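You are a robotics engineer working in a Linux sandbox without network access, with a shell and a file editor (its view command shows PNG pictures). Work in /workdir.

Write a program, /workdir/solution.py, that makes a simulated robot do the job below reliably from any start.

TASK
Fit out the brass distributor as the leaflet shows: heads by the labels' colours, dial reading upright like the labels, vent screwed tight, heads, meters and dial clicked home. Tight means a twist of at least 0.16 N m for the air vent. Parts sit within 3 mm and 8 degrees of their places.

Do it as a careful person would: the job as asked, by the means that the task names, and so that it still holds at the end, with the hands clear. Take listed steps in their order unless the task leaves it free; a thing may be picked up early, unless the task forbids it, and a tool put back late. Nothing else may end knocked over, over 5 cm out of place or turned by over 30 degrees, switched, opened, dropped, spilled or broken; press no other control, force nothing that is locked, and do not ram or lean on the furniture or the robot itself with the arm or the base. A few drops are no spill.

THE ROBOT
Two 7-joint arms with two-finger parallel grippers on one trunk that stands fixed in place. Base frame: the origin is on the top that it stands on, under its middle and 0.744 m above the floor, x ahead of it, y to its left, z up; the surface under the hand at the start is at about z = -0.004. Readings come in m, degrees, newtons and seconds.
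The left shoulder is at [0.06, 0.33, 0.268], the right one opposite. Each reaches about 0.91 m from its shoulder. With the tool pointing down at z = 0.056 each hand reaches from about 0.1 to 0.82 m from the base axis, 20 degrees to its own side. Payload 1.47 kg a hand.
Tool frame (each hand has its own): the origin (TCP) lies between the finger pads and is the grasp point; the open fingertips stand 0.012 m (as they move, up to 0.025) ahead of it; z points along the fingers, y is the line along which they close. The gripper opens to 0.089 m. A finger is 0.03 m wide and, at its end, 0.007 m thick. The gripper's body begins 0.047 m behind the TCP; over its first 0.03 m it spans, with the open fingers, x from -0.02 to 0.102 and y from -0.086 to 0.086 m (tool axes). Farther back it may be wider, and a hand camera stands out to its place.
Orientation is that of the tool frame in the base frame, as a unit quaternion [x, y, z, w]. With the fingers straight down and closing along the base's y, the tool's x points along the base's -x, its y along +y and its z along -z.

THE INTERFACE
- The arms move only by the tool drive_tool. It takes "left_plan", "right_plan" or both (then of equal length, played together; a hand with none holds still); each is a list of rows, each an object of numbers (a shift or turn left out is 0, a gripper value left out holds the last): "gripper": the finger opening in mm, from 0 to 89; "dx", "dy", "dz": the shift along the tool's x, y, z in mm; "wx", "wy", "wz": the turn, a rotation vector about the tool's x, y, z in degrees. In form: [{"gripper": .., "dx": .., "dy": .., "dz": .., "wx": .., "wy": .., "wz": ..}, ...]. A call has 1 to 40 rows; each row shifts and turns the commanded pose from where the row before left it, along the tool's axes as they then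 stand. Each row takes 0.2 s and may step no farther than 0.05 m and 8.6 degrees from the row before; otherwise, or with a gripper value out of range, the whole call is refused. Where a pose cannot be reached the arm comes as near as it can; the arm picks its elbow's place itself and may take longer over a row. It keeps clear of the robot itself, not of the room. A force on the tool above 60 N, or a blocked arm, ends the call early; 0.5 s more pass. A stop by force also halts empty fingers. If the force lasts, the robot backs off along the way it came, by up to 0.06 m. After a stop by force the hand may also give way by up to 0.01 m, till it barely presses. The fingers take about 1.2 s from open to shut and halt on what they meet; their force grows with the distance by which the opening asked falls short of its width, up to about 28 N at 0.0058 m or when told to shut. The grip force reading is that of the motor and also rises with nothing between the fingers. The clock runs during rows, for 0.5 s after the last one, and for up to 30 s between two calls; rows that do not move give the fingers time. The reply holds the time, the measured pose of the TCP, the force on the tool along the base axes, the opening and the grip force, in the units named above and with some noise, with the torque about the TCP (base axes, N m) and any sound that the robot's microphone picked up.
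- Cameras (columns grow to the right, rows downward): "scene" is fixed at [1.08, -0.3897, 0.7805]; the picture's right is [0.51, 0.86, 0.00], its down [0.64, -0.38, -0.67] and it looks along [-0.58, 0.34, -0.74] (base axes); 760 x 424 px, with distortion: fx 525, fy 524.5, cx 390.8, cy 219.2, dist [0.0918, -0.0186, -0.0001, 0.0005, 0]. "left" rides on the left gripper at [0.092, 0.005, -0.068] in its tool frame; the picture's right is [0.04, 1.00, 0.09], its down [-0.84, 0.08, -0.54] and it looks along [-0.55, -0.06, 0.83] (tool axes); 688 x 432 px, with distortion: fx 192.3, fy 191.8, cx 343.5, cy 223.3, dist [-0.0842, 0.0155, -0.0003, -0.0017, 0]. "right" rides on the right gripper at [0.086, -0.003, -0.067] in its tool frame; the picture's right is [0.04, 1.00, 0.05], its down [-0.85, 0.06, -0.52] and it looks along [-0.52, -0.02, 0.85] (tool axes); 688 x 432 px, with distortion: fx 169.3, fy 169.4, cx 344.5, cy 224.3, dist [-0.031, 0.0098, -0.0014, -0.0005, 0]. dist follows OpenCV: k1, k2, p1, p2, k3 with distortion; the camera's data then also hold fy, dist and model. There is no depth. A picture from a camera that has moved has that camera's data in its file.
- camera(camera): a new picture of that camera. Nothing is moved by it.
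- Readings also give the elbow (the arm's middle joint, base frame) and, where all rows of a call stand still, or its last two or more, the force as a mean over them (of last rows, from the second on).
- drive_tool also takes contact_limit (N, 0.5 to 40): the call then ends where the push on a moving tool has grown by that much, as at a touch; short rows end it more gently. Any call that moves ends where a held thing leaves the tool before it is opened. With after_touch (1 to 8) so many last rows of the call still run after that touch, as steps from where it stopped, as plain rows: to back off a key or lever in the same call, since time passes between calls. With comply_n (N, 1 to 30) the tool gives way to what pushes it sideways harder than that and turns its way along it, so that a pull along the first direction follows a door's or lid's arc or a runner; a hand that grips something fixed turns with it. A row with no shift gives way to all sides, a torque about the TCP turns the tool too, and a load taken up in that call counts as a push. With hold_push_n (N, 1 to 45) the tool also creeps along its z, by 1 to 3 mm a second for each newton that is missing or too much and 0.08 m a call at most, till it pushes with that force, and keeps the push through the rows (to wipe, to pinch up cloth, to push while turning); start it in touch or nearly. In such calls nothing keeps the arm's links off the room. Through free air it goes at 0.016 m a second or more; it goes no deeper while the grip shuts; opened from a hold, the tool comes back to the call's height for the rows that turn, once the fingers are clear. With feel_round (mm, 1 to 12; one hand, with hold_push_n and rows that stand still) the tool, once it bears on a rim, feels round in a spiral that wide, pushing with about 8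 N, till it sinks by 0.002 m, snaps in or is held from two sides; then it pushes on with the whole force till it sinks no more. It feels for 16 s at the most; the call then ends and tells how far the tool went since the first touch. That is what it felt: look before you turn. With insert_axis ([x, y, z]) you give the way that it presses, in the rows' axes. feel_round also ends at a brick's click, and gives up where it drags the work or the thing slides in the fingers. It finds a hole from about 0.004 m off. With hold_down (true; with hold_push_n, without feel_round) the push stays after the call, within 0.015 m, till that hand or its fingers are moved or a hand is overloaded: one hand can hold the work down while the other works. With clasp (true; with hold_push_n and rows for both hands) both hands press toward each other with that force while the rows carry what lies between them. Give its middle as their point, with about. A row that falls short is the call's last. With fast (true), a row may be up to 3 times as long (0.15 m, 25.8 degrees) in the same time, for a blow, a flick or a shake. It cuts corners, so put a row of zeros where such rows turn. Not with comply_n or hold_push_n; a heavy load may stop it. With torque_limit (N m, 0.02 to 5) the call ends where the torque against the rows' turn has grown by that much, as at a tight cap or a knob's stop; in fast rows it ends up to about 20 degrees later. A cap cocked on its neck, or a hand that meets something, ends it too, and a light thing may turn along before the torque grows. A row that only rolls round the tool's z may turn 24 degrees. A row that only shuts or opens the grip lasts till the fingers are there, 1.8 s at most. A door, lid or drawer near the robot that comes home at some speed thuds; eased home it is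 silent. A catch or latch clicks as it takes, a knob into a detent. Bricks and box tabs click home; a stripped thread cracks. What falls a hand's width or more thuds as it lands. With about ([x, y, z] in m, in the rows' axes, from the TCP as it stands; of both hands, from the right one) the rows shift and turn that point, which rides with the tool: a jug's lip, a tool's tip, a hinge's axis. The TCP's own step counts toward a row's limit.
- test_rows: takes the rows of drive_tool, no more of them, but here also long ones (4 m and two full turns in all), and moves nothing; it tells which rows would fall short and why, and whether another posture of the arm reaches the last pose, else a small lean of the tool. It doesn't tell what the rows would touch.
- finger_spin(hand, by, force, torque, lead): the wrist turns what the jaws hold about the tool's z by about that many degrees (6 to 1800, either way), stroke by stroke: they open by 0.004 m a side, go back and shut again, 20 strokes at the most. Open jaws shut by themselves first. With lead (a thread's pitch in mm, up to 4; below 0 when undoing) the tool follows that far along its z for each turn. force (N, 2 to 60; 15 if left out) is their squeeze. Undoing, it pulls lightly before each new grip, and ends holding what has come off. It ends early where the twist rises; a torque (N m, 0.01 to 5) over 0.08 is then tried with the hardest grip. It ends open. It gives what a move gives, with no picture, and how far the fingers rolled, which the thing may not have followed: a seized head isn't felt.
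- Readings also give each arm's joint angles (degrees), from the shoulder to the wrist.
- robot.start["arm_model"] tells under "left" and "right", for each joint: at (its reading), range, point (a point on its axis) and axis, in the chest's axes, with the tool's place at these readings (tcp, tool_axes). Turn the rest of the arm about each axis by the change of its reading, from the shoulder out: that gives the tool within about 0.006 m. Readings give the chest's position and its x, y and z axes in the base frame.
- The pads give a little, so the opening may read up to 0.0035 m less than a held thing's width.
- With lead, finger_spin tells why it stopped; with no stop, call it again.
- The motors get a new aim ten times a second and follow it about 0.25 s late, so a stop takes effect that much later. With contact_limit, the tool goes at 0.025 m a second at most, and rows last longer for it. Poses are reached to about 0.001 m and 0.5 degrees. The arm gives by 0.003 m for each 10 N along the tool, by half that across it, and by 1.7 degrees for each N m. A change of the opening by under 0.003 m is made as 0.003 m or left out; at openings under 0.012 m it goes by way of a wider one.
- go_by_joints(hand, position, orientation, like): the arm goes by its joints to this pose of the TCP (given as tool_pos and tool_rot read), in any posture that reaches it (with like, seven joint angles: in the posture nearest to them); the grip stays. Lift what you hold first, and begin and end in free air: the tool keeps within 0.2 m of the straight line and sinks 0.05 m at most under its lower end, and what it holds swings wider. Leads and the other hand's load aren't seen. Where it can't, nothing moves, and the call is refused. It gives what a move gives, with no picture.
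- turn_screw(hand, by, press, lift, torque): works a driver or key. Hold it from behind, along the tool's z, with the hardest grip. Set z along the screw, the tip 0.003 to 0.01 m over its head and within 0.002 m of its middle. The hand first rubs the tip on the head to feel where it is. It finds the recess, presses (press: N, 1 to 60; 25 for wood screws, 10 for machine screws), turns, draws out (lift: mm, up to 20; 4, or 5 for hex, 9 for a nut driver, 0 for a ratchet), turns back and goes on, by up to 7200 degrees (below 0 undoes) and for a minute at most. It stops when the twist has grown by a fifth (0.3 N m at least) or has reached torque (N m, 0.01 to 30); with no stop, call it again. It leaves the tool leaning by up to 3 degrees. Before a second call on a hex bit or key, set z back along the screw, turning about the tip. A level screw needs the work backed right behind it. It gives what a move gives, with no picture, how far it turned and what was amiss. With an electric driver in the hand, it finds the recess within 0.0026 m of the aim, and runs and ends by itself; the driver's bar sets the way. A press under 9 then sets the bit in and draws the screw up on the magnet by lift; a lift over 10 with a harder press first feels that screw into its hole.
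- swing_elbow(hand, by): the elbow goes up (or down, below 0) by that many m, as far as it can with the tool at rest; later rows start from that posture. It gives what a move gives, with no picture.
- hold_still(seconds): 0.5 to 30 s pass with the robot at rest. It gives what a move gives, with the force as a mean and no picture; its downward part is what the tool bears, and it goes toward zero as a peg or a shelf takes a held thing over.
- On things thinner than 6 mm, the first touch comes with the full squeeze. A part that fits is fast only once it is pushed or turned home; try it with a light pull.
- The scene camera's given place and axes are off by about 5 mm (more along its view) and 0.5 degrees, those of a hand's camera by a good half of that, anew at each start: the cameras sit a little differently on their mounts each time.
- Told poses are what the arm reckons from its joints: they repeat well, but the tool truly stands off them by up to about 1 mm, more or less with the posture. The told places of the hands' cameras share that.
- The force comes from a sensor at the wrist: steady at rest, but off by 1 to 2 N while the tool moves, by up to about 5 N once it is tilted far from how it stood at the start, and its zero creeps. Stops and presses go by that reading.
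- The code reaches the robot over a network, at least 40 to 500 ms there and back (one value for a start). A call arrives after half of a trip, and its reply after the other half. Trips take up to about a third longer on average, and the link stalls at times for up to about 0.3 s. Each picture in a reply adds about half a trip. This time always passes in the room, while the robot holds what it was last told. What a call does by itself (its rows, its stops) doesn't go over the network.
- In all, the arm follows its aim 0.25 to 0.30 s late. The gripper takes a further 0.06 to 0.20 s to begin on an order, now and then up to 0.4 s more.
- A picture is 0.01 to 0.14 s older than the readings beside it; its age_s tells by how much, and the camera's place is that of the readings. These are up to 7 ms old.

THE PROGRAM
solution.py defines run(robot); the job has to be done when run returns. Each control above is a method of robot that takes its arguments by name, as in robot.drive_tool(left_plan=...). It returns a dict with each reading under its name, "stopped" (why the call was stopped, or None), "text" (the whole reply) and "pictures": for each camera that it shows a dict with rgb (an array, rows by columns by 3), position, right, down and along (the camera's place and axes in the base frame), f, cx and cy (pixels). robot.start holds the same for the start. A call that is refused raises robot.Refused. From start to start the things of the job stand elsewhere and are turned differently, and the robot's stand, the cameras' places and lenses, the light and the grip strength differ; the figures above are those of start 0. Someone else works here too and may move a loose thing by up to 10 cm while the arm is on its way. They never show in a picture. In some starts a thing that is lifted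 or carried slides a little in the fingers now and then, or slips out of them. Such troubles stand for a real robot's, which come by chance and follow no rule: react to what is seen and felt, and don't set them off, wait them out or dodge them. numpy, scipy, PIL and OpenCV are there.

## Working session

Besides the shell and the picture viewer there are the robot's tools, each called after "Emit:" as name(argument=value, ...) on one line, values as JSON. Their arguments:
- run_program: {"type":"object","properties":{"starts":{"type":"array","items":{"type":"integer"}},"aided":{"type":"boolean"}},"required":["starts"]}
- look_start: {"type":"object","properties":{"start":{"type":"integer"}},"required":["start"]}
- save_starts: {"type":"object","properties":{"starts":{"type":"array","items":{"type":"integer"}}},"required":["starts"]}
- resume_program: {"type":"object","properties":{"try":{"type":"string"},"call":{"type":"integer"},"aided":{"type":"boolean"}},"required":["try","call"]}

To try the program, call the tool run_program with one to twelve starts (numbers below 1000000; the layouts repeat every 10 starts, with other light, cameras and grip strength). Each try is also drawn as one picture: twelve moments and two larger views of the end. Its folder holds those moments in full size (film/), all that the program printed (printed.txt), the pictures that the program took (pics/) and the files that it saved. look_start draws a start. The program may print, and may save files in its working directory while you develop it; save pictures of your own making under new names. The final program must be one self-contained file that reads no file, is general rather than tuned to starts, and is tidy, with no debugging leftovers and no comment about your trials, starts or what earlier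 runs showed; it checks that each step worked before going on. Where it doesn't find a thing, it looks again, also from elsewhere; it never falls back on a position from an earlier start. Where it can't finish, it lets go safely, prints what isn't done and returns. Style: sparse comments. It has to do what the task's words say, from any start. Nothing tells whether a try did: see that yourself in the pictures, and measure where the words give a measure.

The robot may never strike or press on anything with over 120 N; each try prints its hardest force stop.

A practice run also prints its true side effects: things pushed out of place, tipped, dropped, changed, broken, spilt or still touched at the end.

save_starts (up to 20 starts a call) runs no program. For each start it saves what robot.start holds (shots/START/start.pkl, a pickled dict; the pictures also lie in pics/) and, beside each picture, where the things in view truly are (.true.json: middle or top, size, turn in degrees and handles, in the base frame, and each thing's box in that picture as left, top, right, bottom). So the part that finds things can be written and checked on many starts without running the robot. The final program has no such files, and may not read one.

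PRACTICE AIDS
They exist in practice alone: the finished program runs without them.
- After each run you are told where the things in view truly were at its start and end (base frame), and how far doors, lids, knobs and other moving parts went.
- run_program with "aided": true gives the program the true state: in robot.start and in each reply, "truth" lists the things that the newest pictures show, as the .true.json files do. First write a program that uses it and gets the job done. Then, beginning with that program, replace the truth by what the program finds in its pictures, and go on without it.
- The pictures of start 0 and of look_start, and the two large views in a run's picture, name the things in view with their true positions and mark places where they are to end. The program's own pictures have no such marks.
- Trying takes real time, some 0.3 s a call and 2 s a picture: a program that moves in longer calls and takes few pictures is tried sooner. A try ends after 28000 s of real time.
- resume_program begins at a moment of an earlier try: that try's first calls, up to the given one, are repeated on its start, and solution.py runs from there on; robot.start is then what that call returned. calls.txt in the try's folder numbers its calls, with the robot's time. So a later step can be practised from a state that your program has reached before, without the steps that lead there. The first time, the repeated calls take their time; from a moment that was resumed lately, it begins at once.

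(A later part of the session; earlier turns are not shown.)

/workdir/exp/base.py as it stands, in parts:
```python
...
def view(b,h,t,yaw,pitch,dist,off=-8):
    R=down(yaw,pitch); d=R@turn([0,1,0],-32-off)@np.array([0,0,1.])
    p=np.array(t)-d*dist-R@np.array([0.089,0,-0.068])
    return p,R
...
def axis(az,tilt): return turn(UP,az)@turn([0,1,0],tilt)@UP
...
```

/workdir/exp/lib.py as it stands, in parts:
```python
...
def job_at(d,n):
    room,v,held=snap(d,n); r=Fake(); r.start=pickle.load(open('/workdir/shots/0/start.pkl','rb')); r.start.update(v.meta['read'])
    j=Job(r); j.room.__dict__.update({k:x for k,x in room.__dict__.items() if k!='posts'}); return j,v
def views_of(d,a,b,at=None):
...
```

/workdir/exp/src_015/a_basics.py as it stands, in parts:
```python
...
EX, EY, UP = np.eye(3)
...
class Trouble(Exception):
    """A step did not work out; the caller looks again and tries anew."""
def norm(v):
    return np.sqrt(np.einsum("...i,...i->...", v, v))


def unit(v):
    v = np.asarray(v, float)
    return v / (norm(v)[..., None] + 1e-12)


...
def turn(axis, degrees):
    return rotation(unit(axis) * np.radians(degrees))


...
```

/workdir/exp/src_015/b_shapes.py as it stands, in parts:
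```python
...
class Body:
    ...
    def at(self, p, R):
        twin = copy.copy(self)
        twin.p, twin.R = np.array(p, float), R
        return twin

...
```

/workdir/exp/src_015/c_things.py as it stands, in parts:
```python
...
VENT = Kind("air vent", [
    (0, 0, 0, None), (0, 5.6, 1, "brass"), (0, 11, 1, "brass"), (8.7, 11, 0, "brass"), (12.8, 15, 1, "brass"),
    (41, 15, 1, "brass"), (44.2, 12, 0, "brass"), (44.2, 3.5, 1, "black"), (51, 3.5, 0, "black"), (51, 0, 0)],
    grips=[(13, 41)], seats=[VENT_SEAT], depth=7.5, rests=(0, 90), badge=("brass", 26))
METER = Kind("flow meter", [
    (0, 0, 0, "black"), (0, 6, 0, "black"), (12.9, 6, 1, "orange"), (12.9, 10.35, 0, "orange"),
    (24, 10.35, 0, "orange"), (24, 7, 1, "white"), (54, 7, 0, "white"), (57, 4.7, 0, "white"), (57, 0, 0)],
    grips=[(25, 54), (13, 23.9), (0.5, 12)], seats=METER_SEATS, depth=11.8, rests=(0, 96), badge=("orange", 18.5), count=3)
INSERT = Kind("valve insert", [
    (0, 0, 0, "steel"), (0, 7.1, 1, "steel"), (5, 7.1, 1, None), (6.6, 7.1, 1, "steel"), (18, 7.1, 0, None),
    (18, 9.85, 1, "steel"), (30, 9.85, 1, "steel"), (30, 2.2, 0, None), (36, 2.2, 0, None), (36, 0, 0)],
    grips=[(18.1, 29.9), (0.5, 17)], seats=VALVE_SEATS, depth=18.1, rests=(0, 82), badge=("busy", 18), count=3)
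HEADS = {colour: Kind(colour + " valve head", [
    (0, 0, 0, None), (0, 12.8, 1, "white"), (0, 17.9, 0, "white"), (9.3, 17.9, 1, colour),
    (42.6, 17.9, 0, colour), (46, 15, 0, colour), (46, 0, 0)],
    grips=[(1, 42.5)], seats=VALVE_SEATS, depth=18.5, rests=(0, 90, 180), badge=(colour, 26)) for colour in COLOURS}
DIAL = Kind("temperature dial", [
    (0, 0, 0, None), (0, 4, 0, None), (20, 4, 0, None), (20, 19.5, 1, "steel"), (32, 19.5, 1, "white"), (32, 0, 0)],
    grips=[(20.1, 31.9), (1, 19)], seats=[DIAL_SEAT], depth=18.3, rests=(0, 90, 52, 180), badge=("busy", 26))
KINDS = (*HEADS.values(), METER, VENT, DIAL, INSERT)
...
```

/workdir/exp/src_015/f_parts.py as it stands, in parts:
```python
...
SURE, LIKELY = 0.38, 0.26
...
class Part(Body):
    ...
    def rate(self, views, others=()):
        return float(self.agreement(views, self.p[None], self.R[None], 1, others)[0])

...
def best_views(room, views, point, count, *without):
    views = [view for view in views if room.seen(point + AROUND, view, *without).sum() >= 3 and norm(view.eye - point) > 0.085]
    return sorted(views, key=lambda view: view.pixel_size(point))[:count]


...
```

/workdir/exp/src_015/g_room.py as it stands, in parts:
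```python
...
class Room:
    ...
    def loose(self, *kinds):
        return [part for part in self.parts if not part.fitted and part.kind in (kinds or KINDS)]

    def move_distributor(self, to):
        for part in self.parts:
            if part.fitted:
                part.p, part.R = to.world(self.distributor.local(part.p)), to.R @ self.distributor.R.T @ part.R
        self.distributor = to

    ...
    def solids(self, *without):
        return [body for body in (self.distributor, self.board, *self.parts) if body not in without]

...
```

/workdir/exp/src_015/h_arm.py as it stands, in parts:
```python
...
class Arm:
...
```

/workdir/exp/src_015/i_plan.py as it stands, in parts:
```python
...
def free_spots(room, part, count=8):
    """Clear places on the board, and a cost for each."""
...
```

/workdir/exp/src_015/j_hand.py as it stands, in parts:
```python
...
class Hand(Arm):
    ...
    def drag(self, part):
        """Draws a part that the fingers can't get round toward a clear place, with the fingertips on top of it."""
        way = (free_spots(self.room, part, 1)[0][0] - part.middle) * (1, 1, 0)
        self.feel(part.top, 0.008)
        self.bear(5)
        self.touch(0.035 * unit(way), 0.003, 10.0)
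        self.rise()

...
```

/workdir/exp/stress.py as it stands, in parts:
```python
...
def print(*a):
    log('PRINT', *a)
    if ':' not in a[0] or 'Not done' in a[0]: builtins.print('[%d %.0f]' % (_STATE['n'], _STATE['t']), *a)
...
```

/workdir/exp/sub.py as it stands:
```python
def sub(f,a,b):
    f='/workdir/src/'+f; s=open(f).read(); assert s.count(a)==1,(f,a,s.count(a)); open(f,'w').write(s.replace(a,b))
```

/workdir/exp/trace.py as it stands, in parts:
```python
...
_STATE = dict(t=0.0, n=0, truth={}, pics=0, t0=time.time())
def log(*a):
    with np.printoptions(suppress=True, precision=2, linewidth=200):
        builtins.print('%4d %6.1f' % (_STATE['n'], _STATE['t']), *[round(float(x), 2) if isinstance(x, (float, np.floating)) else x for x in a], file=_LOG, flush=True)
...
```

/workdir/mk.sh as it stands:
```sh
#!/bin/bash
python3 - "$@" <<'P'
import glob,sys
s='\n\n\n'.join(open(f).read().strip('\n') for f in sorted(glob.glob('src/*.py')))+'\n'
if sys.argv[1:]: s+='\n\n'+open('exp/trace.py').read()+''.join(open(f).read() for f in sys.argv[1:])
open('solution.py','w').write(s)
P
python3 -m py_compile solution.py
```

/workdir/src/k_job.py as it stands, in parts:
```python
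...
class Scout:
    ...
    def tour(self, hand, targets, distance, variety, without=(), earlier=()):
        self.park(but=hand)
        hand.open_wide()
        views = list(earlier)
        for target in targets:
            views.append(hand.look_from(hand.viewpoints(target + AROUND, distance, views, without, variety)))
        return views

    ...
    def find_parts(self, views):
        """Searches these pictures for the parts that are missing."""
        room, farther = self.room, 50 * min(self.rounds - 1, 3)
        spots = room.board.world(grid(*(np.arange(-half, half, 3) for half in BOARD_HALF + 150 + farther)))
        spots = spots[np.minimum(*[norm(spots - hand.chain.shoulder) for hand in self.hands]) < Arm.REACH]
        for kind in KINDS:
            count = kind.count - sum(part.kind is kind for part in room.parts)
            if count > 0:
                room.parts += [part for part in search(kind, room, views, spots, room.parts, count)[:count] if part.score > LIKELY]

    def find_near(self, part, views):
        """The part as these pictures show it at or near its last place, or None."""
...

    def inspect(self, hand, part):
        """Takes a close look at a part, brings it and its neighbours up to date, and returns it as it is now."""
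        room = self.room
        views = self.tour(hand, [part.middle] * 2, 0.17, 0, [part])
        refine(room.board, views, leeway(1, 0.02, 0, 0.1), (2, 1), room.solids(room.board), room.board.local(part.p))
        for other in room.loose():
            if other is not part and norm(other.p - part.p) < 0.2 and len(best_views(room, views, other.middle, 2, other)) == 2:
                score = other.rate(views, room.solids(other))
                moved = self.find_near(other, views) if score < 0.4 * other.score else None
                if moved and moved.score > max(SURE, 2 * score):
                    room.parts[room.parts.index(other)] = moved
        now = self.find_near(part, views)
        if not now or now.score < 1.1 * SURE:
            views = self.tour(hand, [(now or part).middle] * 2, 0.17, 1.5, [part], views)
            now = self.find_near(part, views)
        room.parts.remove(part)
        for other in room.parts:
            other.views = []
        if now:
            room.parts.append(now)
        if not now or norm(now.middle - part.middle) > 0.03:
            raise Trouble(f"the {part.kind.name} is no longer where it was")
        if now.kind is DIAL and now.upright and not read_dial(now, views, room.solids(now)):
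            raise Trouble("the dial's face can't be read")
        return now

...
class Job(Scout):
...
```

View /workdir/v/a.png

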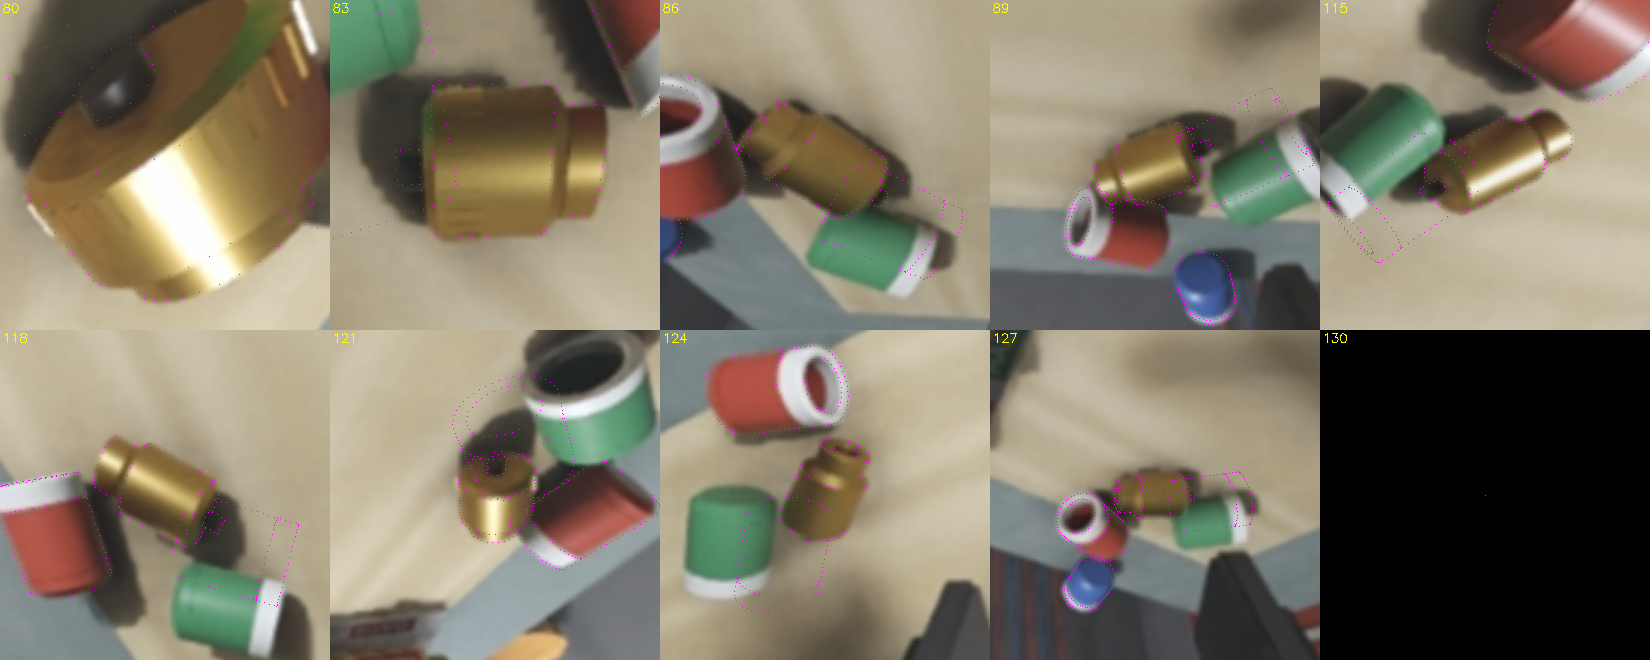

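```bash
cd /workdir && export OMP_NUM_THREADS=1 OPENBLAS_NUM_THREADS=1; cat exp/slips.py; for p in 007 010 012 013; do python3 exp/slips.py $p 2>&1 | cut -c1-230; done; python3 exp/drops.py 014 | grep DROP | cut -c1-170
```

```text
exec(open('/workdir/exp/lib.py').read())
for d in sorted(glob.glob('runs/%s*'%sys.argv[1])):
    L=open(d+'/log.txt').readlines(); M=None; carries=0; tc=0
    for i,l in enumerate(L):
        if 'APPROACH' in l: carries+=1
        if 'g: 0}' in l: t0=float(l.split()[1]); p0=re.search(r'\} \[(.*?)\]',l)[1]
        if 'PRINT' not in l and 'left the tool' in l:
            M=M or load_run(d); n=int(l.split()[0]); p=np.array(re.search(r'\} \[(.*?)\]',l)[1].split(),float)
            name=re.search(r'INSPECT ([a-z ]*) ',[x for x in L[:i] if 'INSPECT' in x][-1])[1]
            before=[t['centre'] for m in M if m['n']<n for t in m['truth'] or [] if t['name']==name]
            T=[t for m in M if n<m['n']<n+15 for t in m['truth'] or [] if t['name']==name and t['centre'] not in before]
            print(d[5:],n,name,l.split()[2],'dt %.1f'%(float(l.split()[1])-t0),'from',p0,'at',p,'->',T and (np.array(T[0]['centre'])*1000,T[0]['tilt'],round(norm((np.array(T[0]['centre'])*1000-p)[:2]))),'thud' in l)
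    print('  ',d,carries)
   runs/007_start1 0
   runs/007_start21 0
   runs/007_start22 0
   runs/007_start23 0
   runs/007_start25 0
   runs/007_start26 0
   runs/007_start27 0
   runs/007_start28 0
   runs/007_start29 0
   runs/007_start8 0
   runs/010_start0 22
   runs/010_start1 1
   runs/010_start22 19
   runs/010_start23 22
   runs/010_start4 21
   runs/010_start5 0
   runs/010_start6 14
   runs/010_start7 21
010_start8 98 air vent go dt 2.4 from 306.8 289.   38.1 at [306.7 289.2  87.9] -> (array([299., 288.,  27.]), 0, 8) False
   runs/010_start8 24
   runs/010_start9 20
   runs/012_start1 2
012_start33 152 flow meter go dt 3.5 from  455.9 -273.1   51.  at [ 579.3 -136.6  131. ] -> (array([ 607., -161.,    8.]), 112, 37) False
012_start33 605 blue valve head go dt 5.3 from 740.7 259.6  22.8 at [676.8 265.9  58.8] -> (array([ 531.,   -8., -731.]), 90, 310) True
   runs/012_start33 22
012_start38 104 air vent dt dt 1.8 from 333.7 292.4  36.4 at [333.7 292.5  84.1] -> (array([302., 316.,  17.]), 90, 39) False
012_start38 456 valve insert dt dt 2.6 from  572.5 -157.5   49.1 at [ 571.6 -158.2   99.1] -> (array([522., -79.,  11.]), 82, 93) False
   runs/012_start38 21
   runs/012_start44 21
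   runs/012_start47 20
   runs/012_start5 0
   runs/012_start6 20
013_start1 69 air vent dt dt 1.6 from 430.3 269.2  42.  at [429.6 269.7  89.5] -> (array([424., 276.,  22.]), 90, 8) False
013_start1 114 air vent dt dt 1.6 from 417.3 297.   38.4 at [418.2 296.6  83.3] -> (array([418., 303.,  22.]), 90, 6) False
013_start1 537 red valve head go dt 2.6 from 588.  323.7  42.4 at [587.5 322.8  92.4] -> (array([590., 322.,  31.]), 0, 3) False
   runs/013_start1 27
013_start35 244 flow meter dt dt 1.8 from 525.8 141.4  52.1 at [525.3 141.1 102.1] -> (array([524., 141.,  30.]), 0, 1) False
013_start35 347 valve insert go dt 3.8 from  576.  -298.6   46.4 at [578.3  10.5 209.4] -> (array([683., -57.,   0.]), 82, 125) True
013_start35 483 valve insert go dt 5.7 from 679.  -52.1  19.5 at [ 511.1 -149.7   98.4] -> (array([ 518., -149.,   18.]), 0, 7) False
   runs/013_start35 23
013_start38 317 flow meter dt dt 1.6 from 421.6 -46.7  30.  at [421.4 -46.7  75. ] -> (array([413., -41.,  11.]), 96, 10) False
   runs/013_start38 23
   runs/013_start5 22
   runs/013_start52 20
   runs/013_start59 21
 117 243.1 DROP air vent [-128.99 99.07 107.27] tcp [573.6  73.8 124.4] -> (array([ 848.,  352., -729.]), 90, 391)
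 70 135.6 DROP air vent [199.98 91. 52.72] tcp [418.1 294.2  82. ] -> (array([427., 309.,  22.]), 90, 17)
 328 672.4 DROP flow meter [-316.34 4.02 79.98] tcp [ 492.7 -268.    95.7] -> (array([ 450., -222.,   17.]), 96, 63)
 408 791.0 DROP valve insert [-165.76 -89.43 88.67] tcp [591.5 -94.7 129.4] -> (array([ 702., -109.,    8.]), 82, 111)
 485 906.5 DROP valve insert [-122.23 -62.89 101.22] tcp [565.9 -47.4 141.2] -> (array([563., -99.,  17.]), 82, 52)
 612 1112.1 DROP red valve head [274.54 -91.93 64.93] tcp [610.7 350.9  90.1] -> (array([710., 510.,  16.]), 90, 188)
 680 1233.2 DROP red valve head [308.96 -78.25 61.41] tcp [601.6 407.9  86.4] -> (array([587., 419.,  25.]), 90, 18)
 702 1267.4 DROP red valve head [311.08 -70.72 66.7 ] tcp [597.6 400.9  87.8] -> (array([ 682.,  756., -724.]), 90, 365)
 127 340.4 DROP flow meter [-61.37 103.2 108.7 ] tcp [534.8 -30.8 137.8] -> (array([535., -31.,  35.]), 0, 0)
 152 373.9 DROP flow meter [-84.68 67.23 105.34] tcp [556.7   7.3 135. ] -> (array([401., -60.,  16.]), 96, 170)
 272 589.2 DROP flow meter [-80.07 -64.31 118.38] tcp [548.1 140.1 147.5] -> (array([546., 140.,  41.]), 1, 2)
 331 695.2 DROP flow meter [ 20.07 121.98 55.82] tcp [466.1 -52.   80.6] -> (array([483., -18.,  16.]), 96, 38)
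 369 752.7 DROP flow meter [-11.22 112.75 52.97] tcp [497.6 -47.1  78. ] -> (array([507., -26.,  16.]), 96, 23)
 435 854.1 DROP flow meter [-41.06 -33.99 116.33] tcp [509.4 107.4 144.2] -> (array([452.,  54.,  21.]), 97, 78)
 507 975.9 DROP flow meter [ 96.91 303.59 53.35] tcp [ 385.3 -248.7   82.4] -> (array([ 397., -249.,   16.]), 96, 12)
 72 143.0 DROP air vent [ 13.96 -245.59 63.56] tcp [453.8 204.1  74.4] -> (array([347., 190.,   6.]), 90, 108)
 99 184.2 DROP air vent [ 86.7 -235.69 51.51] tcp [384.6 182.8  73.3] -> (array([321., 140.,   6.]), 90, 77)
 154 274.4 DROP air vent [ 81.57 7.88 113.41] tcp [450.1  95.1 138.3] -> (array([437., 118.,  30.]), 90, 26)
 175 306.7 DROP air vent [107.22 6.7 80.18] tcp [437.9 119.1 101.5] -> (array([449.,  97.,  30.]), 90, 25)
 96 176.2 DROP air vent [ 61.34 0.04 119.64] tcp [425.2  25.5 130.8] -> (array([423.,  22.,  31.]), 1, 4)
 279 614.6 DROP flow meter [ 4.7 -163.85 114.47] tcp [426.  171.1 138.5] -> (array([286., 184.,   2.]), 96, 141)
 356 720.2 DROP valve insert [-133.89 78.92 122.1 ] tcp [614.7 -37.1 161. ] -> (array([608., -76.,  11.]), 82, 39)
 413 801.6 DROP valve insert [-68.55 88.39 144.63] tcp [544.8 -47.3 184. ] -> (array([ 551., -135.,   11.]), 82, 88)
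 463 878.5 DROP valve insert [-10.03 203.59 65.06] tcp [ 489.8 -170.1   95.2] -> (array([ 443., -259.,   11.]), 82, 100)
 695 1260.8 DROP green valve head [ 4.08 -275.39 45.88] tcp [471.1 339.9  60.6] -> (array([409., 326.,  20.]), 89, 64)
 724 1302.1 DROP green valve head [ 86.38 -251.24 87.89] tcp [394.7 314.1 116.6] -> (array([533., 156.,  19.]), 90, 210)
 156 406.3 DROP flow meter [ 8.73 230.49 45.31] tcp [ 361.6 -343.5   82.9] -> (array([ 343., -384.,    7.]), 96, 45)
 208 517.8 DROP flow meter [-90.47 51.36 107.14] tcp [ 529.1 -211.9  140.4] -> (array([ 511., -157.,   23.]), 96, 58)
 325 733.2 DROP flow meter [-93.17 34.16 110.33] tcp [ 538.1 -197.7  142.6] -> (array([ 797., -598., -733.]), 96, 477)
```

```bash
cd /workdir && export OMP_NUM_THREADS=1 OPENBLAS_NUM_THREADS=1; python3 - <<'E'
import sys; sys.path.insert(0,'exp')
from sub import sub
sub('k_job.py','''        spots = spots[np.minimum(*[norm(spots - hand.chain.shoulder) for hand in self.hands]) < Arm.REACH]
        for kind in KINDS:''','''        away = np.minimum(*[norm(spots - hand.chain.shoulder) for hand in self.hands])
        spots = spots[(away < Arm.REACH) & (away > 0.31) & (spots[:, 0] > 0.1)]
        self.follow_others(views)
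        for kind in KINDS:''')
sub('k_job.py','''    def inspect(self, hand, part):''','''    def follow_others(self, views, part=None):
        """Follows those loose parts that the pictures show to have been pushed aside."""
        room = self.room
        for other in room.loose():
            near = [view for view in best_views(room, views, other.middle, 4, other) if norm(view.eye - other.p) < 0.36]
            if other is not part and len(near) > 1:
                score = other.rate(near, room.solids(other))
                moved = self.find_near(other, views) if score < 0.4 * other.score else None
                if moved and moved.score > max(SURE, 2 * score):
                    room.parts[room.parts.index(other)] = moved

    def inspect(self, hand, part):''')
sub('k_job.py','''        for other in room.loose():
            if other is not part and norm(other.p - part.p) < 0.2 and len(best_views(room, views, other.middle, 2, other)) == 2:
                score = other.rate(views, room.solids(other))
                moved = self.find_near(other, views) if score < 0.4 * other.score else None
                if moved and moved.score > max(SURE, 2 * score):
                    room.parts[room.parts.index(other)] = moved
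        now = self.find_near(part, views)
        if not now or now.score < 1.1 * SURE:
            views = self.tour(hand, [(now or part).middle] * 2, 0.17, 1.5, [part], views)
''','''        self.follow_others(views, part)
        now = self.find_near(part, views)
        if not now or now.score < 1.1 * SURE:
            views = self.tour(hand, [(now or part).middle] * 2, 0.17, 1.5, [part], views)
            self.follow_others(views, part)
''')
E
cat > exp/t24.py <<'E'
exec(open('/workdir/exp/lib.py').read())
d='015_start63'
job,v=job_at(d,130); room=job.room; job.rounds=2
V=views_of(d,90,130)
t0=time.time(); job.find_parts(V); print(time.time()-t0)
for p in room.parts: print(p.kind.name,p.middle,round(p.score,2))
E
python3 exp/t24.py; cat exp/res.py exp/x1.py
```

```text
13.216246366500854
red valve head [0.646 0.177 0.019] 0.74
green valve head [0.602 0.249 0.019] 0.66
blue valve head [0.75  0.246 0.01 ] 0.72
flow meter [ 0.44  -0.177  0.01 ] 0.54
flow meter [ 0.38  -0.269  0.01 ] 0.51
flow meter [ 0.387 -0.187  0.01 ] 0.45
temperature dial [0.514 0.35  0.017] 0.65
valve insert [ 0.422 -0.332  0.018] 0.54
valve insert [ 0.426 -0.404  0.009] 0.49
valve insert [ 0.623 -0.253  0.001] 0.4
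air vent [0.593 0.193 0.015] 0.59
def resumed(robot, d, n):
    S = [s for s in pickle.load(open('/workdir/runs/' + d + '/snap.pkl', 'rb')) if s['n'] <= n]
    job = Job(Traced(robot)); room = job.room; s = S[-1]
    room.distributor = Body(DISTRIBUTOR, *s['D']); room.board = Body(BOARD, *s['B']); room.leaflet = Body(LEAFLET, *s['L'])
    KN = {k.name: k for k in KINDS}
    for k, p, R, f, sc in s['parts']:
        q = Part(KN[k], p, UP, room.board.size); q.R, q.fitted, q.score = R, f, sc; room.parts.append(q)
    for h in job.hands:
        t = [x for x in S if x['name'] == h.name][-1]; h.mount[:] = t['mount']; h.wood = t['wood']
    return job
def run(robot):
    job = resumed(robot, '010_start8', 701); room = job.room; h = job.hands[0]; D = room.distributor; seat = np.array(DIAL_SEAT)
    part = Part(DIAL, D.world(seat - UP * 17.5), UP, D.size); part.R = D.R.copy(); part.score = 0.5; room.parts.append(part)
    def tell(w):
        v = h.look(); t = _true(DIAL.name, part.middle); q = copy.copy(part); ok = read_dial(q, [v], ())
        print(w, t['centre'], t['yaw'], t['tilt'], 'mine', ok, round(heading(q.R[:, 0]), 1), 'D', _true('brass distributor', D.p)['yaw'], h.heard, h.reading('torque'), h.force); return v
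    h.grip(80); tell('released')
    h.press_on(part); h.grip(80); part.views = [tell('pressed')]
    move = move_to_seat(h, part, seat); h.close_on(part, move.hold); tell('gripped')
    for a in (-6, -6, 12):
        r = h.shift(np.zeros(3), turn(UP, a) @ h.R, rest=2, torque_limit=0.3); tell('turned %d %s' % (a, r['stopped']))
    for i in range(4):
        h.shift(UP * 0.003, rest=2); tell('pull')
```

```bash
cd /workdir && cat > exp/stress2.py <<'E'
_RNG = np.random.default_rng()
_DONE = collections.Counter()
_inspect = Job.inspect
def _inspect2(self, hand, part):
    part = _inspect(self, hand, part)
    if not part.upright and not _DONE['drag', part.kind] and part.kind in (METER, INSERT, DIAL, VENT, HEADS['red']):
        _DONE['drag', part.kind] += 1
        log('DRAG', part.kind.name, part.middle * 1000, unit((free_spots(self.room, part, 1)[0][0] - part.middle) * (1, 1, 0)), part.axis)
        hand.drag(part)
        raise Trouble('test drag')
    return part
Job.inspect = _inspect2
_squared = Hand.squared
def _squared2(self):
    R = _squared(self)
    if self.held.kind is DIAL and not _DONE['dial']:
        _DONE['dial'] += 1; log('TWIST')
        return turn(UP, 14) @ R
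    return R
Hand.squared = _squared2
_askew = Job.askew
def _askew2(self, part):
    if part.kind is DIAL and _DONE['dial'] and _DONE['askew'] < 2 and _FORCE:
        _DONE['askew'] += 1; log('FORCED')
        return 0
    return _askew(self, part)
_FORCE = _RNG.random() < 0.6
Job.askew = _askew2
_tight = Hand.screw_tight
def _tight2(self):
    r = _tight(self); _DONE['vent'] += 1
    return r and _DONE['vent'] > 3
Hand.screw_tight = _tight2
_lift = Hand.lift
def _lift2(self):
    _lift(self)
    if self.held.kind is INSERT and self.held.upright is not None and abs(self.held.axis[2]) > 0.99 and not _DONE['shift']:
        _DONE['shift'] += 1
        D = self.room.distributor; by = turn(UP, _RNG.uniform(0, 360)) @ EX * _RNG.uniform(0.02, 0.08); a = _RNG.uniform(-15, 15)
        log('SHIFT', by * 1000, a); self.room.move_distributor(D.at(D.p + by, turn(UP, a) @ D.R))
Hand.lift = _lift2
def print(*a):
    log('PRINT', *a)
    if ':' not in a[0] or 'Not done' in a[0]: builtins.print('[%d %.0f]' % (_STATE['n'], _STATE['t']), *a)
Job.TRIES = 14
E
./mk.sh exp/dbg.py exp/stress2.py && echo ok
```

```text
ok
```

Emit:
run_program(starts=[60,62,63,64,66,69], aided=true)

```text
start 60: the program ran to its end; ended at 3227 s after 1338 calls; force stops 0; side effects: none; picture: runs/016_start60/film.png
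truly, at the start (base frame, m): brass distributor middle [0.496, -0.067, 0.036], turned -81.0 degrees; valve insert middle [0.643, -0.298, 0.022], turned -136.0 degrees; valve insert middle [0.666, -0.381, 0.022], turned 61.0 degrees; valve insert middle [0.559, -0.318, 0.022], turned 129.0 degrees; red valve head middle [0.6, 0.101, 0.022], turned -46.0 degrees; flow meter middle [0.517, -0.27, 0.014], turned -24.0 degrees; green valve head middle [0.472, 0.168, 0.022], turned -158.0 degrees; flow meter middle [0.447, -0.355, 0.014], turned -174.0 degrees; blue valve head middle [0.602, 0.224, 0.018], turned 50.0 degrees; flow meter middle [0.464, -0.404, 0.014], turned 44.0 degrees; air vent middle [0.393, 0.103, 0.019], turned 30.0 degrees; temperature dial middle [0.381, 0.248, 0.02], turned -167.0 degrees; distributor parts board middle [0.51, -0.076, 0.011], turned 98.0 degrees; distributor leaflet middle [0.214, -0.027, 0.129], turned 106.0 degrees
truly, at the end (base frame, m): brass distributor middle [0.497, -0.064, 0.036], turned -81.0 degrees; valve insert middle [0.518, -0.072, 0.021], turned -164.0 degrees; valve insert middle [0.451, 0.023, 0.066], turned 1.0 degrees; valve insert middle [0.461, -0.037, 0.066], turned -25.0 degrees; red valve head middle [0.599, 0.103, 0.022], turned -46.0 degrees; flow meter middle [0.53, 0.036, 0.078], turned 2.0 degrees; green valve head middle [0.472, 0.17, 0.022], turned -158.0 degrees; flow meter middle [0.539, -0.024, 0.078], turned 43.0 degrees; blue valve head middle [0.604, 0.224, 0.018], turned 52.0 degrees; flow meter middle [0.549, -0.085, 0.078], turned 2.0 degrees; air vent middle [0.56, -0.149, 0.073], turned -35.0 degrees; temperature dial middle [0.381, 0.249, 0.02], turned -167.0 degrees
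[1338 3227] Not done: valve insert, red valve head, green valve head, blue valve head, temperature dial

start 62: the program ran to its end; ended at 1745 s after 903 calls; force stops 0; side effects: none; picture: runs/016_start62/film.png
truly, at the start (base frame, m): brass distributor middle [0.471, 0.072, 0.037], turned -178.0 degrees; valve insert middle [0.481, -0.184, 0.024], turned -62.0 degrees; valve insert middle [0.472, -0.118, 0.024], turned -94.0 degrees; valve insert middle [0.459, -0.243, 0.024], turned -4.0 degrees; red valve head middle [0.627, 0.183, 0.021], turned 3.0 degrees; flow meter middle [0.377, -0.125, 0.016], turned 132.0 degrees; green valve head middle [0.54, 0.332, 0.024], turned 89.0 degrees; flow meter middle [0.421, -0.155, 0.037], turned 87.0 degrees; blue valve head middle [0.69, 0.387, 0.015], turned -5.0 degrees; flow meter middle [0.411, -0.238, 0.016], turned 108.0 degrees; air vent middle [0.441, 0.266, 0.021], turned -57.0 degrees; temperature dial middle [0.444, 0.39, 0.024], turned 87.0 degrees; distributor leaflet middle [0.194, 0.049, 0.13], turned 84.0 degrees; distributor parts board middle [0.486, 0.093, 0.012], turned 87.0 degrees
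truly, at the end (base frame, m): brass distributor middle [0.467, 0.07, 0.037], turned -177.0 degrees; red valve head middle [0.559, 0.106, 0.072], turned -59.0 degrees; flow meter middle [0.501, 0.023, 0.079], turned -53.0 degrees; green valve head middle [0.498, 0.104, 0.072], turned -160.0 degrees; flow meter middle [0.563, 0.026, 0.08], turned 89.0 degrees; blue valve head middle [0.436, 0.101, 0.071], turned 84.0 degrees; flow meter middle [0.44, 0.02, 0.079], turned -42.0 degrees; air vent middle [0.373, 0.017, 0.072], turned 10.0 degrees; temperature dial middle [0.37, 0.098, 0.065], turned -176.0 degrees
[903 1745] The distributor is fitted out.

start 63: the program ran to its end; ended at 1809 s after 866 calls; force stops 0; side effects: none; picture: runs/016_start63/film.png
truly, at the start (base frame, m): brass distributor middle [0.503, -0.034, 0.033], turned -171.0 degrees; valve insert middle [0.622, -0.252, 0.0], turned -93.0 degrees; valve insert middle [0.422, -0.331, 0.018], turned 70.0 degrees; valve insert middle [0.425, -0.404, 0.009], turned -180.0 degrees; red valve head middle [0.645, 0.177, 0.018], turned 154.0 degrees; flow meter middle [0.44, -0.176, 0.009], turned -33.0 degrees; green valve head middle [0.58, 0.229, 0.018], turned 39.0 degrees; flow meter middle [0.387, -0.186, 0.009], turned -50.0 degrees; blue valve head middle [0.75, 0.246, 0.009], turned -72.0 degrees; flow meter middle [0.38, -0.268, 0.009], turned -133.0 degrees; air vent middle [0.501, 0.179, 0.015], turned 23.0 degrees; temperature dial middle [0.513, 0.351, 0.016], turned 82.0 degrees; distributor leaflet middle [0.195, 0.045, 0.123], turned 84.0 degrees; distributor parts board middle [0.501, 0.001, 0.006], turned 81.0 degrees
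truly, at the end (base frame, m): brass distributor middle [0.502, -0.033, 0.033], turned -172.0 degrees; red valve head middle [0.595, 0.013, 0.069], turned -153.0 degrees; flow meter middle [0.48, -0.088, 0.077], turned -78.0 degrees; green valve head middle [0.531, 0.004, 0.069], turned -140.0 degrees; flow meter middle [0.607, -0.07, 0.076], turned 56.0 degrees; blue valve head middle [0.468, -0.005, 0.069], turned 132.0 degrees; flow meter middle [0.543, -0.079, 0.076], turned -24.0 degrees; air vent middle [0.412, -0.098, 0.071], turned 145.0 degrees; temperature dial middle [0.4, -0.015, 0.063], turned -159.0 degrees
[866 1809] The distributor is fitted out.

start 64: the program ran to its end; ended at 2214 s after 1108 calls; force stops 0; side effects: none; picture: runs/016_start64/film.png
truly, at the start (base frame, m): brass distributor middle [0.497, 0.021, 0.041], turned 118.0 degrees; valve insert middle [0.337, -0.351, 0.026], turned 145.0 degrees; valve insert middle [0.369, -0.196, 0.026], turned -2.0 degrees; valve insert middle [0.373, -0.327, 0.026], turned -133.0 degrees; red valve head middle [0.669, 0.08, 0.026], turned -122.0 degrees; flow meter middle [0.288, -0.149, 0.018], turned -13.0 degrees; green valve head middle [0.711, 0.171, 0.026], turned 87.0 degrees; flow meter middle [0.268, -0.219, 0.018], turned -133.0 degrees; blue valve head middle [0.812, 0.09, 0.017], turned 74.0 degrees; flow meter middle [0.209, -0.224, 0.018], turned 12.0 degrees; air vent middle [0.567, 0.203, 0.034], turned 52.0 degrees; temperature dial middle [0.664, 0.295, 0.024], turned 138.0 degrees; distributor leaflet middle [0.256, 0.254, 0.131], turned 57.0 degrees; distributor parts board middle [0.479, -0.006, 0.014], turned 52.0 degrees
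truly, at the end (base frame, m): brass distributor middle [0.461, -0.051, 0.04], turned 130.0 degrees; red valve head middle [0.551, -0.105, 0.075], turned -79.0 degrees; flow meter middle [0.402, -0.061, 0.085], turned 83.0 degrees; green valve head middle [0.509, -0.056, 0.076], turned -49.0 degrees; flow meter middle [0.444, -0.11, 0.084], turned -84.0 degrees; blue valve head middle [0.467, -0.006, 0.077], turned -95.0 degrees; flow meter middle [0.486, -0.16, 0.083], turned -54.0 degrees; air vent middle [0.358, -0.007, 0.08], turned 23.0 degrees; temperature dial middle [0.422, 0.047, 0.072], turned 135.0 degrees; distributor leaflet middle [0.256, 0.254, 0.131], turned 57.0 degrees
[1108 2214] The distributor is fitted out.

start 66: the program ran to its end; ended at 1452 s after 759 calls; force stops 0; side effects: none; picture: runs/016_start66/film.png
truly, at the start (base frame, m): brass distributor middle [0.487, 0.04, 0.032], turned -167.0 degrees; valve insert middle [0.584, -0.312, 0.002], turned 5.0 degrees; valve insert middle [0.591, -0.226, 0.019], turned -100.0 degrees; valve insert middle [0.633, -0.206, 0.019], turned 90.0 degrees; red valve head middle [0.525, 0.203, 0.019], turned 66.0 degrees; flow meter middle [0.466, -0.101, 0.032], turned 89.0 degrees; green valve head middle [0.533, 0.302, 0.019], turned 145.0 degrees; flow meter middle [0.455, -0.134, 0.011], turned -28.0 degrees; blue valve head middle [0.586, 0.418, 0.024], turned 89.0 degrees; flow meter middle [0.427, -0.204, 0.011], turned -132.0 degrees; air vent middle [0.427, 0.198, 0.016], turned -54.0 degrees; temperature dial middle [0.47, 0.288, 0.017], turned -128.0 degrees; distributor parts board middle [0.522, 0.087, 0.007], turned 89.0 degrees; distributor leaflet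 middle [0.184, -0.015, 0.125], turned 91.0 degrees
truly, at the end (base frame, m): brass distributor middle [0.488, 0.035, 0.032], turned -166.0 degrees; red valve head middle [0.571, 0.089, 0.068], turned -29.0 degrees; flow meter middle [0.591, 0.011, 0.076], turned 88.0 degrees; green valve head middle [0.511, 0.074, 0.067], turned 51.0 degrees; flow meter middle [0.471, -0.02, 0.074], turned -95.0 degrees; blue valve head middle [0.451, 0.058, 0.066], turned 103.0 degrees; flow meter middle [0.531, -0.005, 0.075], turned 39.0 degrees; air vent middle [0.407, -0.036, 0.068], turned 48.0 degrees; temperature dial middle [0.387, 0.042, 0.06], turned -166.0 degrees
[759 1452] The distributor is fitted out.

start 69: the program ran to its end; ended at 1833 s after 878 calls; force stops 0; side effects: none; picture: runs/016_start69/film.png
truly, at the start (base frame, m): brass distributor middle [0.468, -0.122, 0.039], turned 154.0 degrees; valve insert middle [0.617, -0.332, 0.024], turned 177.0 degrees; valve insert middle [0.615, -0.381, 0.024], turned 141.0 degrees; valve insert middle [0.509, -0.285, 0.024], turned 63.0 degrees; red valve head middle [0.541, 0.078, 0.024], turned -58.0 degrees; flow meter middle [0.42, -0.324, 0.016], turned 40.0 degrees; green valve head middle [0.498, 0.153, 0.024], turned 171.0 degrees; flow meter middle [0.419, -0.365, 0.016], turned -54.0 degrees; blue valve head middle [0.624, 0.287, 0.016], turned -71.0 degrees; flow meter middle [0.438, -0.467, 0.016], turned 171.0 degrees; air vent middle [0.393, 0.117, 0.021], turned -123.0 degrees; temperature dial middle [0.411, 0.246, 0.022], turned -19.0 degrees; distributor parts board middle [0.495, -0.105, 0.012], turned 91.0 degrees; distributor leaflet middle [0.17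, 0.001, 0.13], turned 91.0 degrees
truly, at the end (base frame, m): brass distributor middle [0.466, -0.12, 0.039], turned 154.0 degrees; red valve head middle [0.567, -0.132, 0.075], turned -105.0 degrees; flow meter middle [0.475, -0.18, 0.082], turned 128.0 degrees; green valve head middle [0.51, -0.105, 0.075], turned -126.0 degrees; flow meter middle [0.532, -0.207, 0.082], turned -71.0 degrees; blue valve head middle [0.453, -0.078, 0.074], turned -115.0 degrees; flow meter middle [0.418, -0.153, 0.082], turned -98.0 degrees; air vent middle [0.356, -0.123, 0.077], turned 122.0 degrees; temperature dial middle [0.392, -0.049, 0.069], turned 155.0 degrees
[878 1833] The distributor is fitted out.
```

```bash
cd /workdir && for s in 60 62 63 64 66 69; do echo == $s; grep -E "PRINT|DRAG|SHIFT|TWIST|FORCED|left the tool|leant" runs/016_start$s/log.txt | grep -v "test drag" | sed -E 's/ +/ /g' | cut -c1-150; done
```

```text
== 60
 61 140.6 DRAG air vent [393.24 102.53 20.2 ] [-0.18 0.98 -0. ] [ 0.5 -0.87 0. ]
 76 170.5 PRINT air vent: the air vent is no longer where it was
 246 669.4 PRINT air vent: the part does not come off its seat
 289 894.6 DRAG flow meter [ 515.89 -270.06 14.99] [ 0.63 0.77 -0. ] [ 0.08 -0.99 -0.11]
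 434 1180.4 PRINT flow meter: the flow meter is not felt to come down
 436 1183.6 dt r {d: [-19.9, 0.0, -34.7]} [ 551.4 -255.6 101.1] F [-0.2, -0.5, 0.4] gap 0.0 {'stopped': 'stopped in row 3 (right hand): the held thing
 436 1183.6 PRINT flow meter: the hand stopped on its way up: stopped in row 3 (right hand): the held thing left the tool; the commanded pose is now t
 625 1530.3 SHIFT [29.54 0.03 0. ] 6.77
 627 1533.8 go r {q: [37, 15, -1, 106, 0, 59, 70], dq: 7} [491.8 -11.6 183.4] F [-3.7, 4.9, 0.0] gap 0.0 {'stopped': 'stopped (right hand): the held t
 627 1533.8 PRINT valve insert: the arm stopped short: stopped (right hand): the held thing left the tool; the commanded pose is now the measured one
 642 1561.0 PRINT valve insert: the valve insert is no longer where it was
 655 1594.9 PRINT valve insert: the valve insert is no longer where it was
 736 1779.3 DRAG valve insert [ 519.89 -291.49 14.97] [ 0.98 0.19 -0. ] [-0.68 0.73 0.13]
 751 1809.6 PRINT valve insert: the valve insert is no longer where it was
 763 1840.3 PRINT valve insert: the valve insert is no longer where it was
 816 1974.3 PRINT valve insert: the valve insert is no longer where it was
1012 2411.4 PRINT valve insert: the valve insert is no longer where it was
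1066 2546.2 PRINT valve insert: the valve insert is no longer where it was
1104 2616.9 PRINT valve insert: none is to be seen
1161 2784.9 PRINT valve insert: the valve insert is no longer where it was
1161 2784.9 PRINT valve insert: the camera can't be brought there
1161 2784.9 PRINT valve insert: the camera can't be brought there
1161 2784.9 PRINT valve insert: the camera can't be brought there
1216 2926.7 PRINT valve insert: the fingertips can't be brought there
1232 2965.1 PRINT valve insert: the fingertips can't be brought there
1247 3002.2 PRINT valve insert: the fingertips can't be brought there
1262 3040.1 PRINT valve insert: the fingertips can't be brought there
1268 3062.4 PRINT valve insert: the valve insert is no longer where it was
1280 3087.0 PRINT valve insert: the valve insert is no longer where it was
1335 3217.7 PRINT valve insert: the valve insert is no longer where it was
1338 3226.6 PRINT Not done: valve insert, red valve head, green valve head, blue valve head, temperature dial
== 62
 64 124.5 DRAG air vent [440.99 266.31 21.45] [ 0.84 0.54 -0. ] [-0.84 -0.54 -0.01]
 184 483.6 PRINT air vent: the part does not come off its seat
 262 764.7 DRAG flow meter [ 376.33 -124.77 16.14] [ 0.76 0.65 -0. ] [ 0.34 0.93 -0.1 ]
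 482 1133.6 SHIFT [67.85 -0.84 0. ] 9.73
 487 1138.9 PRINT valve insert: the distributor is no longer where it was
 608 1311.1 DRAG red valve head [628.77 187.89 20.64] [-0.85 0.52 -0. ] [-0.97 -0.01 0.23]
 608 1311.1 PRINT red valve head: the fingertips can't be brought there
 817 1622.4 TWIST
 835 1647.2 FORCED
 835 1647.2 FORCED
 903 1745.2 PRINT The distributor is fitted out.
== 63
 62 128.3 DRAG air vent [500.88 178.42 14.99] [ 0.51 -0.86 -0. ] [-0.4 0.92 -0. ]
 77 152.5 PRINT air vent: the air vent is no longer where it was
 183 504.9 PRINT air vent: the part does not come off its seat
 269 840.6 DRAG flow meter [ 386.78 -187.11 9.51] [ 0.19 0.98 -0. ] [-0.38 -0.92 -0.11]
 501 1233.8 SHIFT [13.32 19.48 0. ] -4.16
 550 1309.8 DRAG valve insert [ 622.86 -252.96 0.63] [-0.52 0.86 -0. ] [ 0.98 -0.15 0.09]
 625 1436.9 DRAG red valve head [645.59 176.65 18.29] [-0.62 -0.79 -0. ] [0.43 0.9 0.01]
 640 1461.2 PRINT red valve head: the red valve head is no longer where it was
 856 1789.1 TWIST
 863 1803.2 FORCED
 863 1803.2 FORCED
 866 1809.4 PRINT The distributor is fitted out.
== 64
 146 426.1 PRINT air vent: the part does not come off its seat
 164 448.9 PRINT air vent: the distributor is no longer where it was
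 230 718.2 DRAG flow meter [ 258.92 -219.32 18.29] [ 0.8 -0.6 -0. ] [-0.97 0.2 -0.1 ]
 251 767.5 PRINT flow meter: the fingers did not get hold of the flow meter
 264 813.1 PRINT flow meter: the fingers did not get hold of the flow meter
 367 1009.6 go r {q: [8, -20, -2, 164, 23, 49, 42], dq: 4} [ 294. -251.9 79.1] F [0.4, -0.8, -0.3] gap 0.0 {'stopped': 'stopped (right hand): the held
 367 1009.6 PRINT flow meter: the arm stopped short: stopped (right hand): the held thing left the tool; the commanded pose is now the measured one
 376 1019.7 PRINT flow meter: the flow meter is no longer where it was
 453 1162.1 PRINT flow meter: the fingers did not get hold of the flow meter
 466 1195.7 PRINT flow meter: the fingers did not get hold of the flow meter
 482 1238.5 PRINT flow meter: the fingers did not get hold of the flow meter
 522 1311.5 dt r {d: [-29.3, -0.1, -40.5]} [ 315.4 -241.9 79.1] F [0.8, -1.9, -0.8] gap 0.0 {'stopped': 'stopped in row 5 (right hand): the held thing
 522 1311.5 PRINT flow meter: the hand stopped on its way up: stopped in row 5 (right hand): the held thing left the tool; the commanded pose is now t
 534 1328.5 PRINT flow meter: the flow meter is no longer where it was
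 650 1522.8 dt r {d: [0.2, 0.9, -50.0]} [ 358.3 -194.1 103.1] F [-0.9, -0.2, -0.3] gap 0.0 {'stopped': 'stopped in row 5 (right hand): the held thing 
 650 1522.8 PRINT valve insert: the hand stopped on its way up: stopped in row 5 (right hand): the held thing left the tool; the commanded pose is now
 667 1546.1 SHIFT [20.03 1.78 0. ] 4.29
 729 1644.6 PRINT valve insert: the valve insert is no longer where it was
 769 1702.2 DRAG red valve head [647.8 95.2 26.97] [-0.77 0.64 -0. ] [-0.87 0.5 0.01]
 769 1702.2 PRINT red valve head: the fingertips can't be brought there
 805 1757.0 PRINT red valve head: the red valve head is no longer where it was
 811 1763.0 PRINT red valve head: the red valve head is no longer where it was
1002 2052.2 DRAG temperature dial [625.1 314.12 21.88] [ 0.89 -0.45 -0. ] [-0.71 0.37 0.6 ]
1052 2129.4 TWIST
1108 2214.0 PRINT The distributor is fitted out.
== 66
 61 126.9 DRAG air vent [427.35 197.77 17.06] [ 0.39 0.92 -0. ] [-0.81 -0.58 -0.01]
 76 150.4 PRINT air vent: the air vent is no longer where it was
 253 667.5 DRAG flow meter [ 425.81 -204.62 11.66] [ 1. 0.04 -0. ] [ 0.31 -0.94 -0.11]
 407 939.4 SHIFT [ 25.5 -15.04 0. ] 4.04
 455 1007.2 DRAG valve insert [ 583.39 -312.48 3.11] [-0.75 0.66 -0. ] [ 0.05 -0.99 0.16]
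 526 1118.4 DRAG red valve head [524.09 203.02 20.32] [-0.9 0.43 -0. ] [ 0.91 -0.4 -0.02]
 712 1382.5 TWIST
 759 1451.7 PRINT The distributor is fitted out.
== 69
 64 139.1 DRAG air vent [393.55 116.56 22.51] [ 0.24 0.97 -0. ] [ 0.84 -0.55 0. ]
 190 530.5 PRINT air vent: the part does not come off its seat
 236 766.8 DRAG flow meter [ 418.99 -365.91 16.5 ] [-0.11 0.99 -0. ] [-0.65 -0.75 -0.11]
 327 946.2 PRINT flow meter: the flow meter is no longer where it was
 450 1159.2 SHIFT [-27.75 -46.59 0. ] -9.35
 454 1162.8 PRINT valve insert: the distributor is no longer where it was
 573 1350.6 DRAG red valve head [540.68 77.88 25.33] [-0.66 -0.75 -0. ] [ 0.85 0.53 -0.02]
 661 1496.9 PRINT green valve head: the green valve head is no longer where it was
 823 1747.4 TWIST
 878 1832.8 PRINT The distributor is fitted out.
```

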